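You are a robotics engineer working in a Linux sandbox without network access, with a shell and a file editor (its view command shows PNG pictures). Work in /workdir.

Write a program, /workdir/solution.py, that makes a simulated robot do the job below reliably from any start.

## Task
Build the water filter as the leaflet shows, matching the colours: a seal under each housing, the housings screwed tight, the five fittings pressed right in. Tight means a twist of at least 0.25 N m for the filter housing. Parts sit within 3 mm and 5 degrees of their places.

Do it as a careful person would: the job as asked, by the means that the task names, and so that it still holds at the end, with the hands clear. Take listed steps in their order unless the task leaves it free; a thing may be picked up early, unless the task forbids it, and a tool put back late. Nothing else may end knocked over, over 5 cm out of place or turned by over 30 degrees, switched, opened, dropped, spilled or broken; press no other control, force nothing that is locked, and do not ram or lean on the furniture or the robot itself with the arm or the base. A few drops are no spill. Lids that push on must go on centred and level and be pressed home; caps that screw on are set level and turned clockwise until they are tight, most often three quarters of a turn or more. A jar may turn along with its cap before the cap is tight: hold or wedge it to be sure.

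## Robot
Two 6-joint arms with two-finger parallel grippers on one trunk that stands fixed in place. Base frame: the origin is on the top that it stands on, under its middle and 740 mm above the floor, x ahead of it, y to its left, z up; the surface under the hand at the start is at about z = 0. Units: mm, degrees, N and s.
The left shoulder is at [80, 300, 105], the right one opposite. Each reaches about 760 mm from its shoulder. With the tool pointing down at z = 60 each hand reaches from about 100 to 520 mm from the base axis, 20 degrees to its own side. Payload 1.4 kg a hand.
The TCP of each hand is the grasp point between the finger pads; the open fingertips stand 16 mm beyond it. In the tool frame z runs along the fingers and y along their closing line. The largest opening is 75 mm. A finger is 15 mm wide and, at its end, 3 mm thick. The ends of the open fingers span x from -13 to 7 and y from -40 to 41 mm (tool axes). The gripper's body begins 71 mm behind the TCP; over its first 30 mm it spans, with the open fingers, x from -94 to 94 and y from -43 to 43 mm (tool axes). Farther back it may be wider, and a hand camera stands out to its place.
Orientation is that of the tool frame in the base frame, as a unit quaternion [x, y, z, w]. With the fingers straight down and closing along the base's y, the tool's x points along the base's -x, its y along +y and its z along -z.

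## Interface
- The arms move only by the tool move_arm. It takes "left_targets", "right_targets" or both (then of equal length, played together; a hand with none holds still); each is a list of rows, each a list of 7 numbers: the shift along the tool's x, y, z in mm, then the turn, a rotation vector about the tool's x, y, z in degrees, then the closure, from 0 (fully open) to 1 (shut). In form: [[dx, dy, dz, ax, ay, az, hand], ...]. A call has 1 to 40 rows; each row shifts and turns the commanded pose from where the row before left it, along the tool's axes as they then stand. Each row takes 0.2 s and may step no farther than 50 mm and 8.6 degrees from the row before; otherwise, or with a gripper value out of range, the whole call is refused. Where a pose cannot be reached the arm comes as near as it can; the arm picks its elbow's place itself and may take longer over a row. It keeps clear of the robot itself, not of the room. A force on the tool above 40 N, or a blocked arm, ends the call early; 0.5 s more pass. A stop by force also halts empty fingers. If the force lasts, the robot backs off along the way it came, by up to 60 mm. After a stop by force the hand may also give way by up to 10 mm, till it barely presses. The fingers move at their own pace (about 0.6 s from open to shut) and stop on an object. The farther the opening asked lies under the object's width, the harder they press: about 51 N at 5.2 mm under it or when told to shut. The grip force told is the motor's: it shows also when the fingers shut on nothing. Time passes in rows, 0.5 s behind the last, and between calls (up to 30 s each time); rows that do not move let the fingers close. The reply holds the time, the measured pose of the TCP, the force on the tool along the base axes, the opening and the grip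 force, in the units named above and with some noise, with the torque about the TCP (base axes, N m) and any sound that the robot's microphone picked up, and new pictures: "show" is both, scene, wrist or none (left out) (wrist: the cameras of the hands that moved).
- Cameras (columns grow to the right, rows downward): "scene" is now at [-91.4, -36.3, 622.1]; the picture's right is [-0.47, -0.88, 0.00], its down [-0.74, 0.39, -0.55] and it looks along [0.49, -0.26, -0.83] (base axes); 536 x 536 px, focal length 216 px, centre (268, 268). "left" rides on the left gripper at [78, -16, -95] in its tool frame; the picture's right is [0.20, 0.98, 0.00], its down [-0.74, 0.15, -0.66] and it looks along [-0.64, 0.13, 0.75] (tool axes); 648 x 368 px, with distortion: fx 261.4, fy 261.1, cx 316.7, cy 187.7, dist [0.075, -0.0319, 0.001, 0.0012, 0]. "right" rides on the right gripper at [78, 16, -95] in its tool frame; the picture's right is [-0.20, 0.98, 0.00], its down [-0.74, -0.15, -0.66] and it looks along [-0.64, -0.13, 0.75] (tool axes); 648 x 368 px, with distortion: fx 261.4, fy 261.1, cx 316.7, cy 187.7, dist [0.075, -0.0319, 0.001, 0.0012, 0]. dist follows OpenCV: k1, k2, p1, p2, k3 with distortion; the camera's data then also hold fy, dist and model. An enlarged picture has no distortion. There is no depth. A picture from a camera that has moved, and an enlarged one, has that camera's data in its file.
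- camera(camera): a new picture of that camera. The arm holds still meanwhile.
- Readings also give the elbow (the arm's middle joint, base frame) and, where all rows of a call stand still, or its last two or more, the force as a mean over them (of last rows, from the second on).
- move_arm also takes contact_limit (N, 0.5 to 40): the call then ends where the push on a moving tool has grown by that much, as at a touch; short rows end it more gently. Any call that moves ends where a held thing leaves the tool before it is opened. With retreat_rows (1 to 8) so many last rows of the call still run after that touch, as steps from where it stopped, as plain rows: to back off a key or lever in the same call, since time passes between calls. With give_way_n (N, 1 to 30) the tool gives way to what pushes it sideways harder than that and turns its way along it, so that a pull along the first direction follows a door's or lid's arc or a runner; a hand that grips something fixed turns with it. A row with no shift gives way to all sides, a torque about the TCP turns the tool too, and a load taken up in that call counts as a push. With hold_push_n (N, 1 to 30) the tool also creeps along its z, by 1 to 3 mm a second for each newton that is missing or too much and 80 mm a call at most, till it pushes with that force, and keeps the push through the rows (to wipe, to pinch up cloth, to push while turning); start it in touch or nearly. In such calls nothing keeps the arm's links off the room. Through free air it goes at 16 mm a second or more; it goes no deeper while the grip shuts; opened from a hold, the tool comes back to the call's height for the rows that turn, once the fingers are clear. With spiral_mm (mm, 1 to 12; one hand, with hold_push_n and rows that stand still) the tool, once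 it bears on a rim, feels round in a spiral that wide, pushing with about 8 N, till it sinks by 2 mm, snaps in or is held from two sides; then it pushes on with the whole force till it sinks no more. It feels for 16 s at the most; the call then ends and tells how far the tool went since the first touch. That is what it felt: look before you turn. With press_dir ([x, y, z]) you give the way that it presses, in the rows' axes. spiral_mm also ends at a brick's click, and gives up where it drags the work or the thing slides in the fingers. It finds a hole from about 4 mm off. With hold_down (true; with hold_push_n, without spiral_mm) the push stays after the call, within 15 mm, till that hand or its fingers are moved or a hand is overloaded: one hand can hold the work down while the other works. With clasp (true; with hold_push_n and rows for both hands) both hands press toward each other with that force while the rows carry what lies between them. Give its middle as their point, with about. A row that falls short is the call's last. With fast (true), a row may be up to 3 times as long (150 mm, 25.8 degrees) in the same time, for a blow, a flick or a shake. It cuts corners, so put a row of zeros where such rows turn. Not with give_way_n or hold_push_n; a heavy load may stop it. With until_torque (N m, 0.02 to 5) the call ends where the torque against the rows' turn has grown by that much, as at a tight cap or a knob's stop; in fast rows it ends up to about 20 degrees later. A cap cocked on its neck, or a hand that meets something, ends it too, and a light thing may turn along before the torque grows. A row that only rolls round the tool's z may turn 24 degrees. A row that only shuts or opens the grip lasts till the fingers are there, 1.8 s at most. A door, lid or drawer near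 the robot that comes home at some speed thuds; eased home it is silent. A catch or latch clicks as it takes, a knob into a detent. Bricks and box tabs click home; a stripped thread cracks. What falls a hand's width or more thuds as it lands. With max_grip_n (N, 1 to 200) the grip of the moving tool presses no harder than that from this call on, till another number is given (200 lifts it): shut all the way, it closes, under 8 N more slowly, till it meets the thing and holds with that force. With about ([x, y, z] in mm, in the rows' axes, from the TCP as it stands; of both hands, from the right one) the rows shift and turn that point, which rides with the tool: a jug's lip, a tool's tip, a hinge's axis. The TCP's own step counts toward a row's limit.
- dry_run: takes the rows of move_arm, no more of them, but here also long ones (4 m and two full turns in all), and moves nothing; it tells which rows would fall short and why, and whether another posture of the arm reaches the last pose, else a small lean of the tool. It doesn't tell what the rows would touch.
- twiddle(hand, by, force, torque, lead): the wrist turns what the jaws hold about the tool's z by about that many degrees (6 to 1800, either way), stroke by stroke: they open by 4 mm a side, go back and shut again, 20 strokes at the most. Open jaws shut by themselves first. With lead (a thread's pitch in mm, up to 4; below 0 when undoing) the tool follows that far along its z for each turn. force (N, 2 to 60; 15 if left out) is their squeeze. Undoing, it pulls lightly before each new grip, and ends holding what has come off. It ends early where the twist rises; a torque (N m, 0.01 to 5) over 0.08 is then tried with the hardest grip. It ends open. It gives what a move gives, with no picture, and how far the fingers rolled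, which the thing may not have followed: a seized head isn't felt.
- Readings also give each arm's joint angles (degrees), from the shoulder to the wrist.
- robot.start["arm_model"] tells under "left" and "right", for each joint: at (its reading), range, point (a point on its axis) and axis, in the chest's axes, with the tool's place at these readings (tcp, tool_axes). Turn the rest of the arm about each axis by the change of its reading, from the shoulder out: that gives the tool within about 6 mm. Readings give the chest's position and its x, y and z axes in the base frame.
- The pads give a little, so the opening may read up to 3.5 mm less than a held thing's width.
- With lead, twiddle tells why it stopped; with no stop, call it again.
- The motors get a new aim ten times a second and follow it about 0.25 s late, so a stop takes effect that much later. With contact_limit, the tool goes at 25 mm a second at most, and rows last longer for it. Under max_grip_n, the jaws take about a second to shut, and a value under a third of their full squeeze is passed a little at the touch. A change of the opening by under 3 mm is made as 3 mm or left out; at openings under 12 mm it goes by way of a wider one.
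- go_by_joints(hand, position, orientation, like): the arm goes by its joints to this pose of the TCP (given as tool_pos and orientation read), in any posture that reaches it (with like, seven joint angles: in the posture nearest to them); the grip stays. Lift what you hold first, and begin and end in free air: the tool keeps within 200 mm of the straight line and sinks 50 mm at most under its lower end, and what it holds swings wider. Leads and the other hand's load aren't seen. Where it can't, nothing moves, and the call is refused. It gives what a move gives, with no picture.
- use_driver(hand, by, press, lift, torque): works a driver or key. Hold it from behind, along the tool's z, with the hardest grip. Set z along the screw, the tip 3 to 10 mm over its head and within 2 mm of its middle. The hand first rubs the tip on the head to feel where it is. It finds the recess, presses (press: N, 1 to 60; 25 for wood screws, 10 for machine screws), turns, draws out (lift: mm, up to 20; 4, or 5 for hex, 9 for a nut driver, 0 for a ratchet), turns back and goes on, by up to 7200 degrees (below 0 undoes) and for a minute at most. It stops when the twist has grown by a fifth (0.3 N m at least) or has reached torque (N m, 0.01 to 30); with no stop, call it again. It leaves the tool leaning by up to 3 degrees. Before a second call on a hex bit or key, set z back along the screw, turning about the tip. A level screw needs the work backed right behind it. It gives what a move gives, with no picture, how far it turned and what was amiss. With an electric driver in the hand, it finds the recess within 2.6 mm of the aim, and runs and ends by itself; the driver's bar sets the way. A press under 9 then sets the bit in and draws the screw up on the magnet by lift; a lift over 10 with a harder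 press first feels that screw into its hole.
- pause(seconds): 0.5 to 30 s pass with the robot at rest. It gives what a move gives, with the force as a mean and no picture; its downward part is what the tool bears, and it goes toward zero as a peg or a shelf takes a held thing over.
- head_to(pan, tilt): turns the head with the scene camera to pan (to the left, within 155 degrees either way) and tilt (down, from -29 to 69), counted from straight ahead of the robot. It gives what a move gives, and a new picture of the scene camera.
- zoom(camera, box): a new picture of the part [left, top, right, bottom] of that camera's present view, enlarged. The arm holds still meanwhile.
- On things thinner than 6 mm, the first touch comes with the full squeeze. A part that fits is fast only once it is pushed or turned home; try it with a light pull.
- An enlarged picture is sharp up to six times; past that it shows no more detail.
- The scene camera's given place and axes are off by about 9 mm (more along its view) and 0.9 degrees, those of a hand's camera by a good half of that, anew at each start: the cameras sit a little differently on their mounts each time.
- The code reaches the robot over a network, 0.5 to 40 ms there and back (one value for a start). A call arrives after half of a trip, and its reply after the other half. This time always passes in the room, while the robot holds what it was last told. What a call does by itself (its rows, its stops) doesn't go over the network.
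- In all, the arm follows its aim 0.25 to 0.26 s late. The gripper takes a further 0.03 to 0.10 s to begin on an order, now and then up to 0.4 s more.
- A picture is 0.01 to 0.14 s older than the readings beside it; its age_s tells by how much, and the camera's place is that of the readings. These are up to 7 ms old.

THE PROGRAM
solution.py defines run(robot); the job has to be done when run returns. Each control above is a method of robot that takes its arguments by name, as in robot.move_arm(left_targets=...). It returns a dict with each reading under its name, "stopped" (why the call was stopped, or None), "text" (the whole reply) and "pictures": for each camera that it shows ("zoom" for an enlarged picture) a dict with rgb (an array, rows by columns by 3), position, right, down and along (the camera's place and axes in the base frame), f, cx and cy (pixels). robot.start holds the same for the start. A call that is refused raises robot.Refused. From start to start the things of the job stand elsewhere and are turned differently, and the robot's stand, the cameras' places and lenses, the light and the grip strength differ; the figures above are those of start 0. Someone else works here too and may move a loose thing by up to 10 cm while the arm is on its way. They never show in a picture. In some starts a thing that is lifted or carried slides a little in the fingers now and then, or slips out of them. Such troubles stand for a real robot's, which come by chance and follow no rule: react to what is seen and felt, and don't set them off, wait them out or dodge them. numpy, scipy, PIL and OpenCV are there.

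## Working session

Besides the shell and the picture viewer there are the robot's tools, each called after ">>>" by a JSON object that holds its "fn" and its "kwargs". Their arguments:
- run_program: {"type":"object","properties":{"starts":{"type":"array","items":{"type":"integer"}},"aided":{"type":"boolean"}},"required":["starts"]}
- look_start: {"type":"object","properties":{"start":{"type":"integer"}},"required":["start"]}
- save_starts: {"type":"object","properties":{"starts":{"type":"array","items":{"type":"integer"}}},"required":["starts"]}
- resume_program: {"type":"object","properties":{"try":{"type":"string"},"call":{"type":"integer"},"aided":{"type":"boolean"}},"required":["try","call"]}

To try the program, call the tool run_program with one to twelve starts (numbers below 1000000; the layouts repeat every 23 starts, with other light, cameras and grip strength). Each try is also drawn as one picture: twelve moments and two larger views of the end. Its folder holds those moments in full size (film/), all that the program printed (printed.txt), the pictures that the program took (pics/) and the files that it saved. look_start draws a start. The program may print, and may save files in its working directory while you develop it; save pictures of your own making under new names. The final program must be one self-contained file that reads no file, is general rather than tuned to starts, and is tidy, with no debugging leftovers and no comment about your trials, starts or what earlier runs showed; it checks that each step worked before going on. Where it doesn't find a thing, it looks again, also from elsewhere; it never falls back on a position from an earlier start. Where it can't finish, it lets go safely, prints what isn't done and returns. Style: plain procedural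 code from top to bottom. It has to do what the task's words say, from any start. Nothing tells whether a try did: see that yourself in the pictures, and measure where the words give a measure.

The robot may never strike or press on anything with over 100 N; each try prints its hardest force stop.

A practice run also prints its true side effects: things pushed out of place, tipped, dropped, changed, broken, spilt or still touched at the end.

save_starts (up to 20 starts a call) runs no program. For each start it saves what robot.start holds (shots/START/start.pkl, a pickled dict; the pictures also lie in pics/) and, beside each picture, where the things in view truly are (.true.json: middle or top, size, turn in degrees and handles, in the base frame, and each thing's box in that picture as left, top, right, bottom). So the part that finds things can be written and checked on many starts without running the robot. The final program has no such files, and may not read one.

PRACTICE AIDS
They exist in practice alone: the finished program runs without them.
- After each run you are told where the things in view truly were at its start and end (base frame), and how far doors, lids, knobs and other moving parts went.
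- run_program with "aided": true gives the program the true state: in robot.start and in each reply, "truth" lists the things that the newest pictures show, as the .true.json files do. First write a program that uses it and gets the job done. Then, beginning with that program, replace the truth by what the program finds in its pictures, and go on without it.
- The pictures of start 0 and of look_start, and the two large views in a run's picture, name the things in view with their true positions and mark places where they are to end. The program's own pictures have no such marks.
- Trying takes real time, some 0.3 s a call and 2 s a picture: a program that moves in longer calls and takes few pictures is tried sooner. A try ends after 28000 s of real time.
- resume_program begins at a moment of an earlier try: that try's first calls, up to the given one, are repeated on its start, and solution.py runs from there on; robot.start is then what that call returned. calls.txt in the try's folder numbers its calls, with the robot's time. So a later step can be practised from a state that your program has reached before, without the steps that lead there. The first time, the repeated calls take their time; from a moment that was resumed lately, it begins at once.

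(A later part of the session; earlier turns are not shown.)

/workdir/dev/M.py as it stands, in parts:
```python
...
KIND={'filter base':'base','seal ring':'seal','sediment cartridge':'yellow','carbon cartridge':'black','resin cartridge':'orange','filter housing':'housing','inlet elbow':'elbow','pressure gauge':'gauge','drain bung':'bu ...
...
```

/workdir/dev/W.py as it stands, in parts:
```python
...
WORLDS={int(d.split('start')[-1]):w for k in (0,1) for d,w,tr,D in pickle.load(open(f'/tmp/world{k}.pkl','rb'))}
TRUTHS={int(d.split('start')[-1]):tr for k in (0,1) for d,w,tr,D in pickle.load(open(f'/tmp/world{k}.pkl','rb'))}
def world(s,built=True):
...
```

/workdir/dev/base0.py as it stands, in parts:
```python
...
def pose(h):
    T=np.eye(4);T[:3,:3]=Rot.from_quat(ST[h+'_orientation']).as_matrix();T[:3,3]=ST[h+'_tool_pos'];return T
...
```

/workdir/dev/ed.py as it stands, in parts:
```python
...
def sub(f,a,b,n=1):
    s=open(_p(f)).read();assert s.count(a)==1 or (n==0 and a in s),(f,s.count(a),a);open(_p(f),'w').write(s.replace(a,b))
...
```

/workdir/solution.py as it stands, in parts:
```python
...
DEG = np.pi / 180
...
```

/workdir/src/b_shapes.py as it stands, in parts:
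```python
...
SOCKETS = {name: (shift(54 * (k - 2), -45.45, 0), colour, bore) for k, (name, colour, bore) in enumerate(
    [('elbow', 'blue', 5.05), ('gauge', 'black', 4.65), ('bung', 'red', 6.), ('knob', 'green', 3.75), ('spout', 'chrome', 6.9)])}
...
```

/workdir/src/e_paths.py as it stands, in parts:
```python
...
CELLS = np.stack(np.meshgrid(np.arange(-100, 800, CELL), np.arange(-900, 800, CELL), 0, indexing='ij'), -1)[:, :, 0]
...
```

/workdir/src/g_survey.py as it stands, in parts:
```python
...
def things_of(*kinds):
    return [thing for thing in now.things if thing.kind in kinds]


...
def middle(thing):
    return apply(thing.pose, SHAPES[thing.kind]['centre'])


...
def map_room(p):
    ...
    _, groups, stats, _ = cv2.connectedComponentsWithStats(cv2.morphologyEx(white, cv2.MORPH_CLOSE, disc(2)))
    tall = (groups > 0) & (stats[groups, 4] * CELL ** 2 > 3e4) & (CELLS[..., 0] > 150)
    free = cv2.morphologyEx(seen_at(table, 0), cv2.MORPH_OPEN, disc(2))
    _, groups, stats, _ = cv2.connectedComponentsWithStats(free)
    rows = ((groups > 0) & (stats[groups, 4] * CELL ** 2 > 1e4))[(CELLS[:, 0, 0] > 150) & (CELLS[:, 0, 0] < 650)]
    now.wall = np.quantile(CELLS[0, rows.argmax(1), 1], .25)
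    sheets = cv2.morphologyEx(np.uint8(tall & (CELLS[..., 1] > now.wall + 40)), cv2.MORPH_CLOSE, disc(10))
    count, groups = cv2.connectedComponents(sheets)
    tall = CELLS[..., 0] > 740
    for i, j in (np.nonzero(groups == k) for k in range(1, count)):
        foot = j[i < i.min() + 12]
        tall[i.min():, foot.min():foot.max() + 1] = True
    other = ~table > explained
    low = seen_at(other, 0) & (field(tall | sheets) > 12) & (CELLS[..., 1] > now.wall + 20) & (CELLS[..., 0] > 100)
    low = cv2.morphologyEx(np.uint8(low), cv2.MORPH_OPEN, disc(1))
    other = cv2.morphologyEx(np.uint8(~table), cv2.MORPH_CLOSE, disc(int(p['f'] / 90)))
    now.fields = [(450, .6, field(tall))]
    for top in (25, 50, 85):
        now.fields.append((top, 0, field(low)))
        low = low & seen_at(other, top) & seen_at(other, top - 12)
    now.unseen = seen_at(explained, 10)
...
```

View /tmp/a.png

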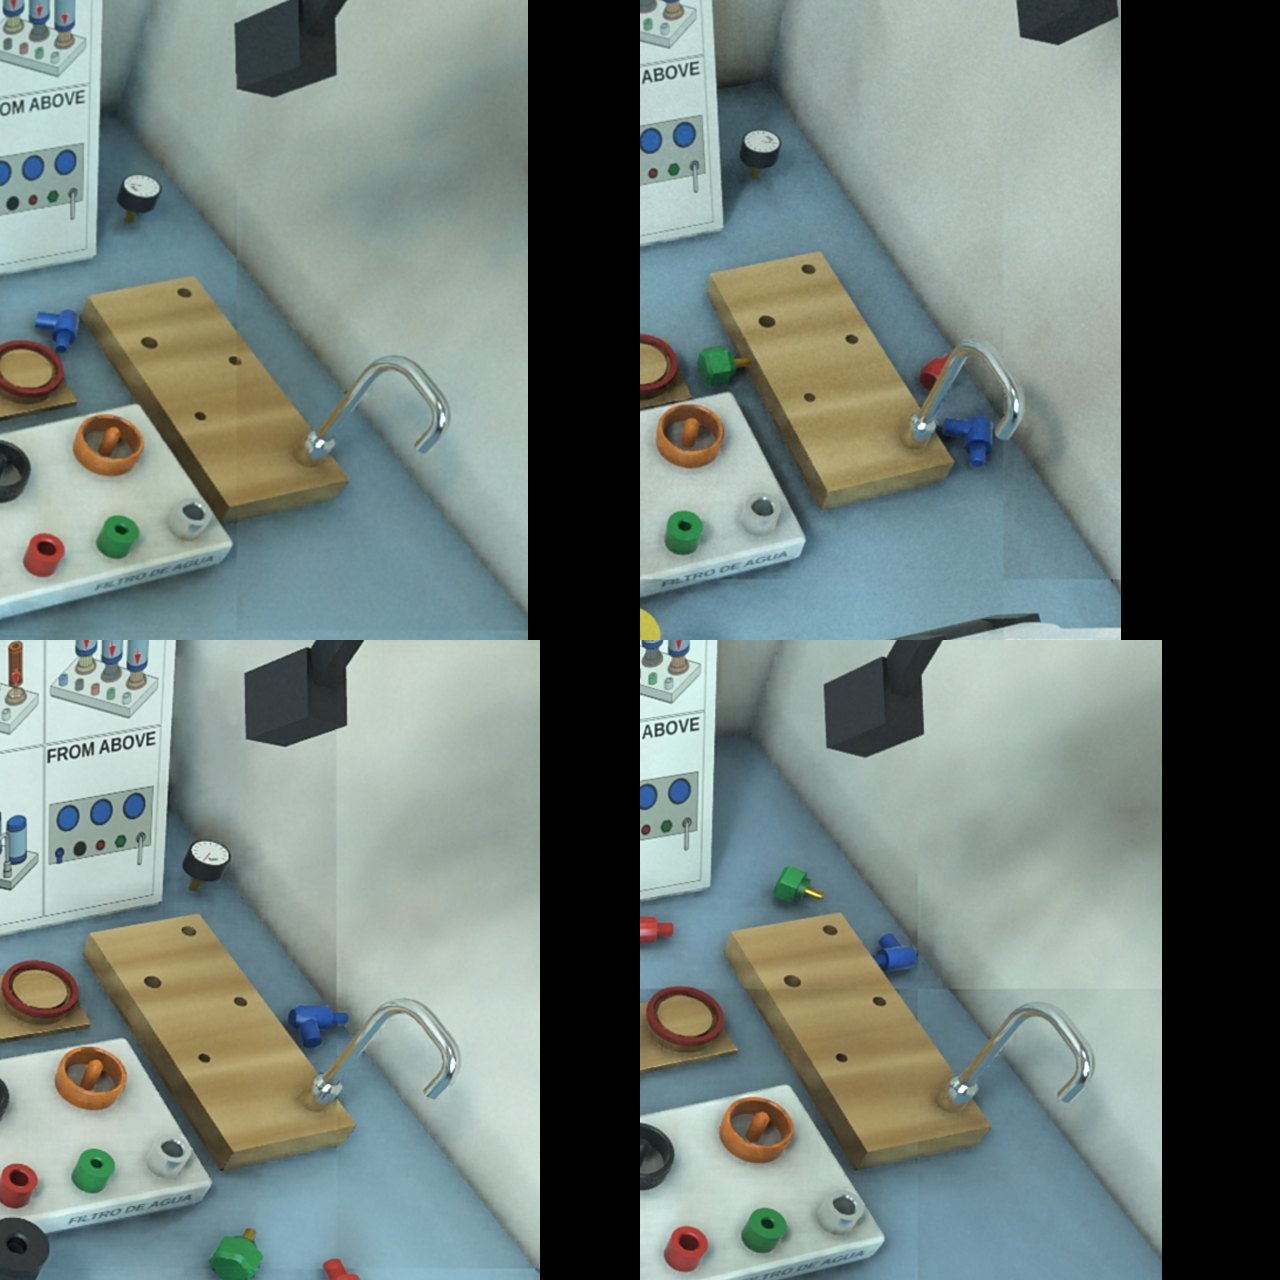

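```bash
cd /workdir; cp -r src /tmp/src_old5; cat dev/ed.py; grep -n "world" dev/*.py | grep dump | head; cat dev/t9.py 2>/dev/null | head -40
```

```text
import glob as _g
def _p(f): return _g.glob('/workdir/src/'+f+'*')[0]
def sub(f,a,b,n=1):
    s=open(_p(f)).read();assert s.count(a)==1 or (n==0 and a in s),(f,s.count(a),a);open(_p(f),'w').write(s.replace(a,b))
def redef(f,name,text):
    import re
    s=open(_p(f)).read();m=re.search(r'^def '+name+r'\(.*?(?=^\n\n\S|\Z)',s,re.S|re.M);assert m,name
    open(_p(f),'w').write(s[:m.start()]+text.strip('\n')+'\n'+s[m.end():])
dev/t3.py:23:pickle.dump(W,open(f'/tmp/world{sys.argv[1]}.pkl','wb'))
```

```bash
cd /workdir; cat dev/t3.py; ls runs | tr '\n' ' '; cat > /tmp/v.py <<'E'
exec(open('/workdir/dev/W.py').read())
for s in sorted(WORLDS):
    world(s)
    for t in TRUTHS[s]:
        k=KIND.get(t['name'])
        if k in SOCKETS and k!='gauge':
            m=things_of(k)
            print(s,k,t['centre'],t['yaw'],t['tilt'],*([middle(m[0]).round(),'axis %.0f'%(np.arctan2(m[0].pose[1,2],m[0].pose[0,2])/DEG),m[0].pose[2,:3]] if m else []))
E
python /tmp/v.py
```

```text
exec(open('dev/M.py').read())
cv2.setNumThreads(1)
S=pickle.load(open('/tmp/surv.pkl','rb'));W=[];IM=[]
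for d,raw,tr in S[int(sys.argv[1])::2]:
    t0=time.time();p=picture(raw);o=d[-12:]+' '
    now.arms={h:SimpleNamespace(q=PARK) for h in SIDE};now.things=[];now.hints=[];now.wall=-900;now.fields=[]
    sc,T=detect('base',p,np.array([280,-200]),400,loose=3)[0]
    now.base=B=levelled(T);p['pose']=B@inv(T)@p['pose'];mask_robot(p)
    tb=[t for t in tr if t['name']=='filter base'][0];D=shift(*tb['centre'][:2],0)@turn(2,tb['yaw']*DEG)@inv(B)
    account_for(p,'base',B);find_things(p,B[:3,3],520);db=[h[:2] for h in now.hints];map_room(p)
    for t in now.things:
        e=[size(apply(D,middle(t))-u['centre']) for u in tr if KIND.get(u['name'])==t.kind]
        if e and t.kind!='spout' and min(e)>(9 if t.kind=='elbow' else 4.5): o+=f' {t.kind}/{min(e):.0f}'
    o+=' MISSING '+str([k for k,n in WANTED.items() if sum(t.kind==k for t in now.things)<n])+f' wall {apply(D,[400,now.wall,0])[1]:.0f} D {untwist(D)[[0,1]]} {time.time()-t0:.1f}s'
    print(o,[(k,c[:2].round()) for k,c in db if sum(t.kind==k for t in now.things)<WANTED[k]],flush=True)
    top=labels(dict(a=show(p)[...,0]),pixel(p,apply(inv(p['pose']),CELLS)),'a');im=np.dstack([top]*3)
    for k,col in enumerate([(255,0,255),(0,255,0),(0,255,255),(0,0,255)]): im[now.fields[k][2]==0]=im[now.fields[k][2]==0]//2+np.array(col,np.uint8)//2
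    im[:,abs(CELLS[0,:,1]-now.wall)<2.1]=(255,255,0)
    for t in now.things: cv2.circle(im,tuple(((middle(t)[:2]-CELLS[0,0,:2])/CELL)[::-1].astype(int).tolist()),3,(255,128,0),-1)
    cv2.imwrite(f'/tmp/m_{d[-12:].split("start")[1]}.png',im[::-1,::-1][:,50:-30])
    IM+=[crop(p,SHAPES['spout'],inv(p['pose'])@t.pose,240) for t in things_of('spout')]
    W.append((d,dict(vars(now)),tr,D))
pickle.dump(W,open(f'/tmp/world{sys.argv[1]}.pkl','wb'))
pickle.dump(IM,open(f'/tmp/im{sys.argv[1]}.pkl','wb'))
002_start1 004_start1 005_start1 006_start1 007_start1 008_start0 008_start13 008_start2 008_start4 009_start1 009_start10 009_start12 009_start14 009_start17 009_start19 009_start20 009_start22 009_start3 009_start8 010_start13 011_start0 011_start1 011_start13 012_start1 013_start1 014_start1 015_start1 016_start1 017_start1 018_start1 019_start1 020_start1 021_start1 022_start1 023_start1 024_start1 025_start1 026_start1 027_start1 027_start14 027_start22 027_start7 028_start7 029_start14 029_start15 029_start18 029_start22 029_start7 029_start9 030_start15 030_start22 030_start9 031_start22 032_start22 033_start22 034_start22 035_start22 0 elbow [468.0, -449.0, 8.0] 57.0 90 [ 461. -454.    9.] axis -29 [ 1.  0. -0.]
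0 bung [501.0, -388.0, 11.0] 149.0 90 [ 498. -388.   10.] axis -31 [-0.99  0.11 -0.  ]
0 knob [164.0, -310.0, 15.0] 177.0 90 [ 162. -308.   15.] axis -3 [-1.    0.   -0.01]
0 spout [258.0, -560.0, 75.0] -90.0 3 [ 283. -557.   34.] axis 162 [0.02 0.05 1.  ]
1 elbow [519.0, -154.0, 8.0] 31.0 90 [ 506. -151.    9.] axis -58 [ 1.  0. -0.]
1 bung [514.0, -5.0, 11.0] -12.0 90 [506.   1.  10.] axis 167 [-1.   -0.01  0.  ]
1 knob [623.0, -351.0, 15.0] 110.0 90 [ 627. -350.   12.] axis -173 [-0.71  0.5   0.5 ]
1 spout [242.0, -347.0, 75.0] -99.0 3 [ 265. -346.   36.] axis 159 [0.01 0.04 1.  ]
2 elbow [198.0, -611.0, 8.0] -175.0 90 [ 195. -607.    9.] axis 94 [ 1.  0. -0.]
2 bung [176.0, -519.0, 11.0] 175.0 90 [ 165. -516.   10.] axis -6 [-1.    0.07 -0.  ]
2 knob [433.0, -598.0, 12.0] 39.0 60 [ 422. -592.   12.] axis -108 [-0.61  0.62  0.5 ]
2 spout [288.0, -579.0, 75.0] -83.0 3 [ 307. -572.   34.] axis 164 [0.02 0.05 1.  ]
3 elbow [285.0, -457.0, 8.0] 59.0 90 [ 282. -462.    9.] axis -28 [ 1.  0. -0.]
3 bung [350.0, -469.0, 11.0] -59.0 90
3 knob [396.0, -312.0, 15.0] -93.0 90
3 spout [258.0, -410.0, 75.0] -90.0 3 [ 287. -407.   35.] axis 174 [0.   0.04 1.  ]
4 elbow [505.0, -200.0, 8.0] 85.0 90 [ 495. -225.    9.] axis -3 [ 1.    0.   -0.01]
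4 bung [424.0, -299.0, 11.0] 35.0 90 [ 414. -317.   10.] axis -146 [-1.   -0.03  0.  ]
4 knob [222.0, -411.0, 15.0] 2.0 90 [ 212. -426.   13.] axis -89 [-0.94  0.33 -0.  ]
4 spout [133.0, -378.0, 75.0] -84.0 3 [ 157. -385.   33.] axis -177 [0.   0.05 1.  ]
8 elbow [510.0, -409.0, 8.0] -46.0 90 [ 499. -397.    9.] axis -134 [ 1.  0. -0.]
8 bung [341.0, -170.0, 11.0] 72.0 90 [ 336. -162.   10.] axis -107 [-1.    0.08 -0.  ]
8 knob [425.0, -421.0, 15.0] 11.0 90 [ 418. -413.   15.] axis -169 [-1.  0.  0.]
8 spout [258.0, -360.0, 75.0] -90.0 3 [ 279. -350.   35.] axis -174 [-0.01  0.05  1.  ]
10 elbow [362.0, -621.0, 8.0] 164.0 90 [ 365. -626.    9.] axis 73 [1. 0. 0.]
10 bung [156.0, -506.0, 11.0] -8.0 90 [ 153. -507.   10.] axis 172 [-0.99 -0.13  0.  ]
10 knob [192.0, -452.0, 15.0] -51.0 90 [ 190. -453.   15.] axis 129 [-1.    0.03  0.  ]
10 spout [258.0, -560.0, 75.0] -90.0 3 [ 284. -562.   34.] axis 157 [0.02 0.05 1.  ]
12 elbow [426.0, -429.0, 8.0] 69.0 90
12 bung [190.0, -197.0, 11.0] 71.0 90 [ 186. -190.   10.] axis -109 [-1.   -0.07 -0.  ]
12 knob [503.0, -179.0, 15.0] -128.0 90 [ 498. -172.   15.] axis 52 [-1.    0.01 -0.  ]
12 spout [256.0, -432.0, 75.0] -78.0 3 [ 280. -419.   34.] axis -175 [0.   0.05 1.  ]
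13 elbow [322.0, -409.0, 8.0] 10.0 90 [ 307. -411.    9.] axis -80 [ 1.  0. -0.]
13 bung [390.0, -404.0, 11.0] 36.0 90 [ 383. -405.   10.] axis -144 [-1.    0.08  0.  ]
13 knob [463.0, -425.0, 15.0] -38.0 90 [ 456. -426.   15.] axis 141 [-1.   -0.01  0.  ]
13 spout [286.0, -355.0, 75.0] -84.0 3 [ 308. -352.   35.] axis 172 [0.01 0.04 1.  ]
14 elbow [167.0, -295.0, 8.0] 179.0 90 [ 165. -299.    9.] axis 88 [ 1.  0. -0.]
14 bung [149.0, -208.0, 11.0] 130.0 90 [ 140. -213.   16.] axis -143 [0. 0. 1.]
14 knob [238.0, -311.0, 15.0] -7.0 90 [ 229. -315.   15.] axis 173 [-1. -0.  0.]
14 spout [270.0, -362.0, 75.0] -96.0 3 [ 287. -368.   35.] axis 152 [0.02 0.06 1.  ]
17 elbow [435.0, -609.0, 8.0] -5.0 90 [ 431. -597.    9.] axis -93 [ 1.    0.01 -0.  ]
17 bung [506.0, -437.0, 11.0] -103.0 90 [ 510. -428.   10.] axis 77 [-1.   -0.05  0.  ]
17 knob [516.0, -576.0, 15.0] -139.0 90 [ 523. -567.   13.] axis 42 [-1.    0.04 -0.01]
17 spout [247.0, -561.0, 75.0] -91.0 3 [ 281. -552.   34.] axis 162 [0.01 0.04 1.  ]
19 elbow [192.0, -312.0, 8.0] -101.0 90 [ 199. -299.    9.] axis 167 [1. 0. 0.]
19 bung [509.0, -362.0, 11.0] 176.0 90 [ 515. -361.   10.] axis -4 [-1.    0.01 -0.  ]
19 knob [493.0, -168.0, 15.0] 175.0 90 [ 501. -166.   15.] axis -6 [-1.   -0.05  0.  ]
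19 spout [240.0, -365.0, 75.0] -85.0 3 [ 274. -357.   34.] axis 170 [0.01 0.07 1.  ]
20 elbow [346.0, -531.0, 8.0] -156.0 90
20 bung [598.0, -449.0, 11.0] -10.0 90 [ 601. -468.   10.] axis 171 [-1.   -0.02  0.  ]
20 knob [457.0, -506.0, 15.0] 122.0 90 [ 458. -523.   15.] axis -58 [-1.    0.01 -0.  ]
20 spout [259.0, -460.0, 75.0] -88.0 3 [ 289. -474.   34.] axis 169 [0.01 0.05 1.  ]
22 elbow [499.0, -261.0, 8.0] -90.0 90 [ 507. -261.    9.] axis -179 [ 1.  0. -0.]
22 bung [494.0, -111.0, 11.0] -88.0 90 [ 502. -119.   10.] axis 92 [-1.    0.02  0.  ]
22 knob [413.0, -408.0, 15.0] -66.0 90 [ 425. -409.   12.] axis 173 [-0.86  0.05  0.5 ]
22 spout [258.0, -360.0, 75.0] -90.0 3 [ 295. -368.   35.] axis 163 [0.01 0.06 1.  ]
```

```bash
cd /workdir; ls -la /tmp/surv.pkl; python - <<'E'
exec(open('/workdir/dev/ed.py').read())
sub('g','''    for i, j in (np.nonzero(groups == k) for k in range(1, count)):
        foot = j[i < i.min() + 12]
        tall[i.min():, foot.min():foot.max() + 1] = True
''','''    for cells in (np.argwhere(groups == k)[:, ::-1] for k in range(1, count)):
        right, left = (cells[(cells @ (side, 1)).argmin()] for side in (.7, -.7))
        cv2.fillConvexPoly(tall, np.int32([right, left, left + (0, 99), right + (0, 99)]), 1)
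''')
sub('g',"    tall = CELLS[..., 0] > 740\n","    tall = np.uint8(CELLS[..., 0] > 740)\n")
s=open('dev/t3.py').read()
s=s.replace("W.append((d,dict(vars(now)),tr,D))","W.append((d,dict(vars(now)),tr,D))")
open('dev/t3.py','w').write(s)
E
(python dev/t3.py 0 > /tmp/o0 2>&1 & python dev/t3.py 1 > /tmp/o1 2>&1; wait); cat /tmp/o0 /tmp/o1 | cut -c1-200; python - <<'E'
import cv2,numpy as np
ims=[cv2.resize(cv2.imread(f'/tmp/m_{s}.png')[:170,60:],None,fx=1.6,fy=1.6,interpolation=cv2.INTER_NEAREST) for s in (0,3,10,22,1,4,8,13,17)]
cv2.imwrite('/tmp/a.png',np.vstack([np.hstack(ims[i:i+3]) for i in (0,3,6)]))
E
```

```text
-rw-r--r-- 1 agent agent 98291665 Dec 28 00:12 /tmp/surv.pkl
  found rack 0.86 [ 369.   -527.63   12.11] [0.   0.01 1.  ]
  found board 0.81 [ 424.63 -313.87    1.9 ] [ 0.04 -0.    1.  ]
  found seal 0.70 [ 425.56 -401.82   18.26] [ 0.02 -0.    1.  ]
  found seal 0.60 [ 425.25 -226.98   18.42] [0.   0.01 1.  ]
  found seal 0.53 [ 424.73 -314.2    18.43] [-0.01  0.    1.  ]
  found yellow 0.77 [ 389.42 -113.83   47.43] [-0. -0.  1.]
  found orange 0.69 [ 212.53 -127.8    47.35] [-0. -0.  1.]
  found housing 0.87 [283.74 -30.39  28.55] [0.03 1.   0.  ]
  found housing 0.80 [493.77 -47.74  52.76] [0. 0. 1.]
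  found housing 0.78 [  66.84 -135.71   27.74] [ 0.82 -0.57 -0.01]
  found black 0.82 [ 461.75 -137.23   47.36] [ 0. -0.  1.]
  found knob 0.84 [ 161.92 -307.54   15.02] [ 1.   -0.05 -0.01]
  found bung 0.80 [ 498.29 -387.63    9.96] [ 0.86 -0.51 -0.  ]
  found elbow 0.68 [ 461.14 -453.97    8.87] [ 0.87 -0.48 -0.  ]
  found gauge 0.59 [ 584.62 -578.32   18.37] [ 0. -0.  1.]
  found spout 0.72 [ 283.21 -557.05   34.36] [-0.05  0.02  1.  ]
s/008_start0  MISSING [] wall -645 D [ 1.68 -2.47] 13.1s []
  found rack 0.88 [ 387.7  -530.93   11.7 ] [0.   0.01 1.  ]
  found board 0.82 [ 418.86 -238.44    2.18] [0.04 0.   1.  ]
  found seal 0.65 [ 419.85 -238.89   18.36] [0.01 0.   1.  ]
  found seal 0.64 [ 416.55 -151.58   18.54] [-0.01  0.01  1.  ]
  found seal 0.63 [ 422.02 -326.03   18.43] [0.   0.01 1.  ]
  found yellow 0.78 [ 238.31 -120.25   47.6 ] [ 0. -0.  1.]
  found orange 0.79 [503.88 -95.52  47.4 ] [ 0. -0.  1.]
  found housing 0.85 [274.63 -27.82  28.43] [ 0.99 -0.17 -0.01]
  found housing 0.78 [ 120.98 -126.44   28.41] [ 0.42 -0.91 -0.01]
  found housing 0.62 [478.42  -8.06  28.32] [-0.99 -0.15  0.04]
  found black 0.86 [ 500.41 -304.14   47.27] [-0.  0.  1.]
  found knob 0.63 [ 421.76 -591.92   11.9 ] [-0.27 -0.83  0.5 ]
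  found bung 0.89 [ 165.46 -516.24   10.  ] [ 1.  -0.1 -0. ]
  found elbow 0.80 [ 195.02 -607.44    8.92] [-0.06  1.   -0.  ]
  found spout 0.76 [ 306.53 -571.58   34.19] [-0.05  0.01  1.  ]
s/008_start2  MISSING ['gauge'] wall -644 D [12.07 -3.06] 23.5s [('gauge', array([ 297., -306.]))]
  found rack 0.85 [ 354.21 -330.07   13.3 ] [0.01 0.02 1.  ]
  found board 0.80 [ 420.4  -109.27    1.77] [0.04 0.01 1.  ]
  found seal 0.71 [ 420.21 -109.35   18.44] [-0.01  0.    1.  ]
  found seal 0.66 [419.43 -22.24  18.46] [-0.01  0.    1.  ]
  found seal 0.63 [ 421.03 -196.26   18.49] [-0.01  0.01  1.  ]
  found yellow 0.76 [ 74.14 -87.19  47.43] [-0.  0.  1.]
  found orange 0.77 [503.37 -70.09  47.31] [-0.  0.  1.]
  found housing 0.71 [228.25 189.95  52.72] [0. 0. 1.]
  found housing 0.67 [272.27  74.09  28.8 ] [-0.99  0.17 -0.  ]
  found housing 0.66 [440.43 125.46  28.26] [-0.11 -0.99 -0.  ]
  found black 0.83 [ 495.98 -207.32   47.18] [-0.01  0.    1.  ]
  found knob 0.60 [ 627.05 -349.52   11.99] [-0.86 -0.11  0.5 ]
  found bung 0.79 [506.36   0.9   10.  ] [-0.97  0.23  0.  ]
  found elbow 0.77 [ 505.86 -151.12    8.89] [ 0.53 -0.85 -0.  ]
  found spout 0.77 [ 264.67 -345.88   35.72] [-0.04  0.02  1.  ]
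s/009_start1  knob/11 MISSING ['gauge'] wall -446 D [ 7.7  -2.22] 22.6s [('gauge', array([ 304., -112.])), ('gauge', array([240., 238.]))]
  found rack 0.91 [ 357.77 -372.04   11.53] [0.   0.02 1.  ]
  found board 0.78 [ 422.07 -158.      1.96] [0.04 0.   1.  ]
  found seal 0.80 [ 423.44 -158.24   18.23] [ 0.02 -0.    1.  ]
  found seal 0.78 [423.52 -71.15  18.15] [ 0.02 -0.    1.  ]
  found seal 0.65 [ 422.12 -245.09   18.5 ] [-0.01  0.01  1.  ]
  found yellow 0.72 [499.9   79.97  47.56] [0.01 0.   1.  ]
  found orange 0.74 [ 107.66 -148.43   47.25] [-0.01  0.    1.  ]
  found housing 0.74 [425.72  53.31  27.7 ] [-0.08  1.   -0.  ]
  found housing 0.73 [539.56 162.59  27.84] [-0.95 -0.31 -0.01]
  found housing 0.72 [120.67 -26.02  28.15] [-0.97  0.26 -0.01]
  found black 0.62 [257.16  64.72  47.65] [0.05 0.01 1.  ]
  found knob 0.84 [ 498.41 -172.08   15.  ] [ 0.61  0.79 -0.  ]
  found bung 0.88 [ 185.67 -190.31    9.93] [-0.33 -0.94 -0.  ]
  found gauge 0.61 [ 490.7  -267.39   18.37] [ 0. -0.  1.]
  found spout 0.61 [ 279.83 -418.69   33.71] [-0.05 -0.    1.  ]
/009_start12  MISSING ['elbow'] wall -495 D [ 5.77 -6.04] 13.5s [('elbow', array([ 430., -432.])), ('elbow', array([ 429., -432.]))]
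  found rack 0.89 [ 367.43 -524.32   11.7 ] [0.   0.01 1.  ]
  found board 0.81 [ 410.2  -321.13    1.99] [ 0.04 -0.01  1.  ]
  found seal 0.65 [ 409.12 -407.81   18.69] [-0.02  0.02  1.  ]
  found seal 0.65 [ 410.36 -321.47   18.48] [-0.01  0.01  1.  ]
  found seal 0.61 [ 410.5  -234.37   18.5 ] [-0.01  0.01  1.  ]
  found yellow 0.80 [ 312.91 -129.93   47.41] [0. 0. 1.]
  found housing 0.75 [ 123.82 -120.19   28.32] [ 0.93  0.37 -0.01]
  found housing 0.74 [328.55 -14.45  52.84] [ 0. -0.  1.]
  found black 0.64 [244.44 -74.95  47.55] [ 0.04 -0.01  1.  ]
  found knob 0.73 [ 522.73 -566.77   12.81] [ 0.74  0.67 -0.01]
  found bung 0.96 [ 510.49 -427.56    9.97] [0.23 0.97 0.  ]
  found elbow 0.66 [ 431.18 -597.4     8.87] [-0.05 -1.   -0.  ]
  found spout 0.74 [ 280.82 -552.04   33.67] [-0.04  0.01  1.  ]
/009_start17  MISSING ['orange', 'housing', 'gauge'] wall -645 D [-3.06 -8.62] 17.1s [('orange', array([489., -18.])), ('housing', array([408., -19.])), ('housing', array([433., -18.])), ('housing', a
  found rack 0.87 [ 374.18 -442.18   12.  ] [0.   0.02 1.  ]
  found board 0.75 [ 424.24 -237.25    1.9 ] [ 0.04 -0.01  1.  ]
  found seal 0.73 [ 420.85 -150.43   18.2 ] [ 0.02 -0.    1.  ]
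  found seal 0.67 [ 428.89 -323.81   18.46] [-0.01  0.01  1.  ]
  found seal 0.57 [ 424.65 -237.14   18.37] [0.   0.01 1.  ]
  found yellow 0.75 [229.38  15.75  47.19] [-0.01 -0.    1.  ]
  found orange 0.69 [ 103.32 -178.25   47.2 ] [-0.  0.  1.]
  found housing 0.88 [487.21  24.25  28.1 ] [-0.39  0.92 -0.01]
  found housing 0.82 [340.85 -27.25  28.11] [ 0.98 -0.22 -0.  ]
  found housing 0.81 [108.67  92.92  28.14] [ 0.23 -0.97 -0.01]
  found black 0.64 [ 157.19 -259.38   47.58] [ 0.03 -0.03  1.  ]
  found knob 0.68 [ 458.43 -522.8    15.02] [ 0.53 -0.85 -0.  ]
  found bung 0.85 [ 600.55 -467.9    10.  ] [-0.99  0.16  0.  ]
  found spout 0.71 [ 289.3  -473.99   34.21] [-0.05  0.01  1.  ]
/009_start20  MISSING ['elbow', 'gauge'] wall -548 D [-3.27 16.23] 19.6s [('elbow', array([ 354., -545.])), ('gauge', array([ 10., -46.])), ('gauge', array([ 315., -223.])), ('gauge', array([  4., -45
  found rack 0.85 [ 372.27 -376.9    12.63] [0.01 0.02 1.  ]
  found board 0.60 [ 414.35 -157.6     2.39] [0.04 0.   1.  ]
  found seal 0.71 [416.67 -70.64  18.48] [-0.  0.  1.]
  found seal 0.68 [ 414.89 -158.     18.48] [-0.01  0.    1.  ]
  found seal 0.67 [ 413.22 -245.06   18.42] [-0.    0.01  1.  ]
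  found yellow 0.78 [ 159.81 -146.16   47.76] [ 0.01 -0.01  1.  ]
  found orange 0.75 [486.8   52.54  47.29] [ 0.   -0.01  1.  ]
  found housing 0.82 [225.17  74.74  29.03] [-0.76 -0.65 -0.01]
  found housing 0.80 [489.45 161.86  28.25] [-0.82  0.57 -0.  ]
  found housing 0.79 [353.07  94.23  52.91] [0.01 0.   1.  ]
  found black 0.83 [405.84   0.12  47.52] [ 0. -0.  1.]
  found elbow 0.67 [ 282.43 -461.61    8.85] [ 0.88 -0.47 -0.  ]
  found gauge 0.57 [ 613.02 -423.12   18.37] [ 0.01 -0.    1.  ]
  found spout 0.72 [ 286.85 -407.15   35.3 ] [-0.04  0.    1.  ]
s/009_start3  MISSING ['knob', 'bung'] wall -494 D [ 1.03 -0.6 ] 9.5s [('knob', array([ 402., -302.])), ('knob', array([ 403., -303.])), ('knob', array([ 387., -300.])), ('knob', array([ 400., -306.])
  found rack 0.90 [ 390.22 -314.48   12.35] [0.   0.02 1.  ]
  found board 0.75 [ 433.49 -101.69    2.1 ] [0.04 0.   1.  ]
  found seal 0.66 [ 433.61 -101.92   18.52] [-0.01  0.    1.  ]
  found seal 0.66 [ 435.13 -188.86   18.49] [-0.  0.  1.]
  found seal 0.58 [432.22 -14.77  18.5 ] [-0.01  0.    1.  ]
  found yellow 0.60 [394.4   69.57  47.4 ] [-0.01 -0.    1.  ]
  found housing 0.88 [115.52 154.9   28.87] [-0.83 -0.56 -0.01]
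  found housing 0.80 [497.28 188.61  28.1 ] [ 0.93  0.37 -0.01]
  found housing 0.74 [235.43  64.7   52.72] [ 0. -0.  1.]
  found black 0.78 [490.22 100.15  47.17] [-0. -0.  1.]
  found knob 0.82 [ 455.58 -426.45   14.96] [-0.78  0.63  0.  ]
  found bung 0.62 [ 383.   -405.26    9.98] [-0.81 -0.58  0.  ]
  found elbow 0.61 [ 307.48 -410.75    8.91] [ 0.17 -0.99 -0.  ]
  found gauge 0.62 [ 166.92 -274.6    18.29] [-0.  0.  1.]
  found spout 0.69 [ 307.53 -352.2    34.78] [-0.04  0.01  1.  ]
/008_start13  MISSING ['orange'] wall -448 D [ 4.51 -1.  ] 13.4s [('orange', array([367.,  79.]))]
  found rack 0.70 [ 240.44 -350.29   10.76] [0.08 0.04 1.  ]
  found board 0.75 [ 409.67 -142.7     2.23] [ 0.04 -0.    1.  ]
  found seal 0.68 [ 406.68 -229.78   18.42] [-0.01  0.01  1.  ]
  found seal 0.66 [ 410.01 -142.86   18.46] [-0.  0.  1.]
  found seal 0.60 [413.41 -55.78  18.44] [-0.01  0.    1.  ]
  found yellow 0.80 [542.27 161.81  47.46] [ 0. -0.  1.]
  found orange 0.68 [144.96 -40.15  47.58] [ 0. -0.  1.]
  found housing 0.87 [144.25  93.72  28.46] [-0.24  0.97  0.02]
  found housing 0.82 [324.86  93.92  28.03] [-0.42 -0.91 -0.01]
  found housing 0.71 [441.48 122.47  28.64] [-0.08 -1.   -0.  ]
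  found black 0.81 [ 492.45 -126.02   47.12] [-0. -0.  1.]
  found knob 0.78 [ 211.73 -426.43   12.97] [ 0.02 -1.   -0.  ]
  found bung 0.88 [ 413.94 -316.59   10.03] [-0.83 -0.56  0.  ]
  found elbow 0.66 [ 494.83 -225.49    8.88] [ 1.   -0.06 -0.01]
  found gauge 0.65 [ 420.71 -388.55   18.26] [ 0.01 -0.    1.  ]
s/008_start4  MISSING ['spout'] wall -446 D [ 3.64 10.37] 14.5s [('spout', array([ 160., -384.])), ('spout', array([ 160., -384.]))]
  found rack 0.87 [ 369.94 -532.56   11.45] [0.   0.02 1.  ]
  found board 0.82 [ 443.   -336.9     2.02] [ 0.04 -0.01  1.  ]
  found seal 0.75 [ 444.21 -337.75   18.2 ] [ 0.02 -0.    1.  ]
  found seal 0.68 [ 440.13 -424.29   18.38] [0.   0.01 1.  ]
  found seal 0.59 [ 446.42 -250.17   18.44] [-0.01  0.01  1.  ]
  found yellow 0.77 [ 126.74 -211.94   47.2 ] [-0.    0.01  1.  ]
  found orange 0.77 [ 315.74 -140.29   47.33] [-0.01  0.    1.  ]
  found housing 0.81 [125.12 -78.96  27.85] [-0.52 -0.85  0.  ]
  found housing 0.80 [296.31 -23.77  28.  ] [ 0.98 -0.21 -0.  ]
  found housing 0.68 [470.96 -27.89  28.16] [-0.99  0.12  0.02]
  found black 0.68 [ 187.71 -272.2    47.56] [ 0.03 -0.03  1.  ]
  found knob 0.79 [ 189.86 -452.82   15.05] [-0.62  0.78  0.  ]
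  found bung 0.92 [ 153.17 -506.98   10.07] [-0.99  0.15  0.  ]
  found elbow 0.76 [ 365.24 -625.52    8.89] [0.3  0.95 0.  ]
  found gauge 0.59 [ 532.91 -614.91   18.38] [ 0. -0.  1.]
  found spout 0.72 [ 283.9  -561.59   33.66] [-0.05  0.02  1.  ]
/009_start10  MISSING [] wall -641 D [-1.62 -0.79] 13.3s []
  found rack 0.83 [ 375.98 -348.     13.09] [0.01 0.01 1.  ]
  found board 0.78 [ 444.08 -148.93    2.12] [0.04 0.   1.  ]
  found seal 0.71 [ 444.3  -148.72   18.47] [-0.01  0.    1.  ]
  found seal 0.70 [442.34 -61.73  18.42] [-0.01  0.    1.  ]
  found seal 0.64 [ 446.5  -235.99   18.43] [-0.    0.01  1.  ]
  found yellow 0.79 [506.11 211.85  47.56] [ 0.   -0.01  1.  ]
  found orange 0.70 [ 94.98 122.61  47.56] [ 0.01 -0.    1.  ]
  found housing 0.85 [255.7   84.47  28.76] [ 0.82 -0.58 -0.01]
  found housing 0.77 [279.09 175.84  28.95] [-0.99  0.11 -0.01]
  found housing 0.70 [485.06  90.45  28.77] [0.02 1.   0.01]
  found black 0.79 [392.6  116.25  47.34] [ 0. -0.  1.]
  found knob 0.89 [ 228.87 -314.97   14.99] [-0.99  0.12  0.  ]
  found bung 0.62 [ 139.84 -212.74   16.  ] [-0. -0.  1.]
  found elbow 0.89 [ 164.71 -298.69    8.96] [ 0.03  1.   -0.  ]
  found gauge 0.59 [139.67 -44.64  18.41] [ 0. -0.  1.]
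  found spout 0.62 [ 287.2  -367.74   35.47] [-0.06  0.03  1.  ]
/009_start14  bung/5 MISSING [] wall -444 D [7.56 3.1 ] 14.6s []
  found rack 0.88 [ 356.96 -320.64   12.12] [-0.    0.02  1.  ]
  found board 0.76 [426.15 -87.02   1.91] [0.03 0.   1.  ]
  found seal 0.71 [425.83 -87.09  18.53] [-0.01  0.    1.  ]
  found seal 0.69 [ 424.62 -174.02   18.52] [-0.01  0.01  1.  ]
  found seal 0.66 [427.26   0.06  18.51] [-0.01  0.    1.  ]
  found yellow 0.74 [185.96  26.77  47.26] [-0.01 -0.    1.  ]
  found orange 0.70 [311.91 162.94  47.3 ] [-0.01 -0.    1.  ]
  found housing 0.78 [111.64 108.93  27.91] [ 0.98 -0.2   0.  ]
  found housing 0.72 [388.47  95.7   52.82] [-0.  0.  1.]
  found housing 0.61 [508.65 188.47  28.86] [-0.99  0.16 -0.01]
  found black 0.74 [398.16 167.02  47.21] [-0. -0.  1.]
  found knob 0.74 [ 501.39 -166.34   15.06] [ 0.99 -0.11  0.  ]
  found bung 0.82 [ 514.9  -360.71    9.97] [ 1.   -0.07 -0.  ]
  found elbow 0.85 [ 198.65 -298.87    8.95] [-0.97  0.23  0.  ]
  found spout 0.57 [ 273.57 -356.64   33.95] [-0.07  0.01  1.  ]
/009_start19  MISSING ['gauge'] wall -449 D [-8.08 -6.18] 17.9s [('gauge', array([ 186., -169.]))]
  found rack 0.86 [ 380.12 -337.63   12.43] [0.   0.02 1.  ]
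  found board 0.80 [ 433.72 -123.34    2.13] [ 0.04 -0.    1.  ]
  found seal 0.81 [ 435.83 -210.72   18.2 ] [ 0.02 -0.01  1.  ]
  found seal 0.79 [ 435.28 -123.42   18.17] [ 0.02 -0.    1.  ]
  found seal 0.69 [433.19 -36.37  18.46] [-0.01 -0.    1.  ]
  found yellow 0.78 [145.51 -82.04  47.19] [-0.01  0.01  1.  ]
  found orange 0.77 [279.24  77.29  47.22] [-0.01  0.    1.  ]
  found housing 0.82 [367.63  97.12  28.21] [-0.84  0.54 -0.  ]
  found housing 0.81 [150.83  51.28  27.97] [ 0.93 -0.37 -0.  ]
  found housing 0.73 [480.05 145.41  28.21] [ 0.76  0.65 -0.01]
  found black 0.78 [518.22  14.93  47.16] [-0.01  0.    1.  ]
  found knob 0.58 [ 424.52 -409.11   12.01] [-0.86  0.1   0.5 ]
  found bung 0.94 [ 501.52 -118.76   10.03] [-0.04  1.    0.  ]
  found elbow 0.81 [ 506.57 -261.36    8.88] [-1.   -0.01 -0.  ]
  found gauge 0.60 [ 617.89 -365.11   18.38] [ 0. -0.  1.]
  found spout 0.58 [ 294.93 -367.56   34.97] [-0.06  0.02  1.  ]
/009_start22  knob/8 MISSING [] wall -444 D [-5.99  9.53] 15.7s []
  found rack 0.85 [ 364.84 -321.32   12.95] [0.01 0.02 1.  ]
  found board 0.72 [ 405.79 -110.52    2.16] [ 0.04 -0.    1.  ]
  found seal 0.70 [ 400.37 -197.7    18.48] [-0.01  0.01  1.  ]
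  found seal 0.67 [ 405.82 -110.73   18.57] [-0.01  0.    1.  ]
  found seal 0.64 [411.53 -23.76  18.47] [-0.01  0.    1.  ]
  found yellow 0.72 [280.65  76.23  47.57] [-0.01 -0.    1.  ]
  found orange 0.76 [459.91 210.65  47.41] [-0. -0.  1.]
  found housing 0.88 [192.4  200.2   28.54] [ 0.99  0.17 -0.  ]
  found housing 0.81 [308.56 177.49  28.32] [-0.48 -0.88 -0.01]
  found housing 0.62 [445.74 117.47  52.85] [0. 0. 1.]
  found black 0.79 [370.99  68.4   47.22] [-0. -0.  1.]
  found knob 0.83 [ 417.82 -413.46   14.98] [-0.98 -0.19  0.  ]
  found bung 0.92 [ 335.71 -161.92    9.91] [-0.3  -0.95 -0.  ]
  found elbow 0.71 [ 498.85 -396.8     8.85] [-0.7  -0.71 -0.  ]
  found spout 0.65 [ 278.87 -350.07   35.09] [-0.05 -0.01  1.  ]
s/009_start8  MISSING ['gauge'] wall -444 D [ 5.38 -8.86] 18.9s []
```

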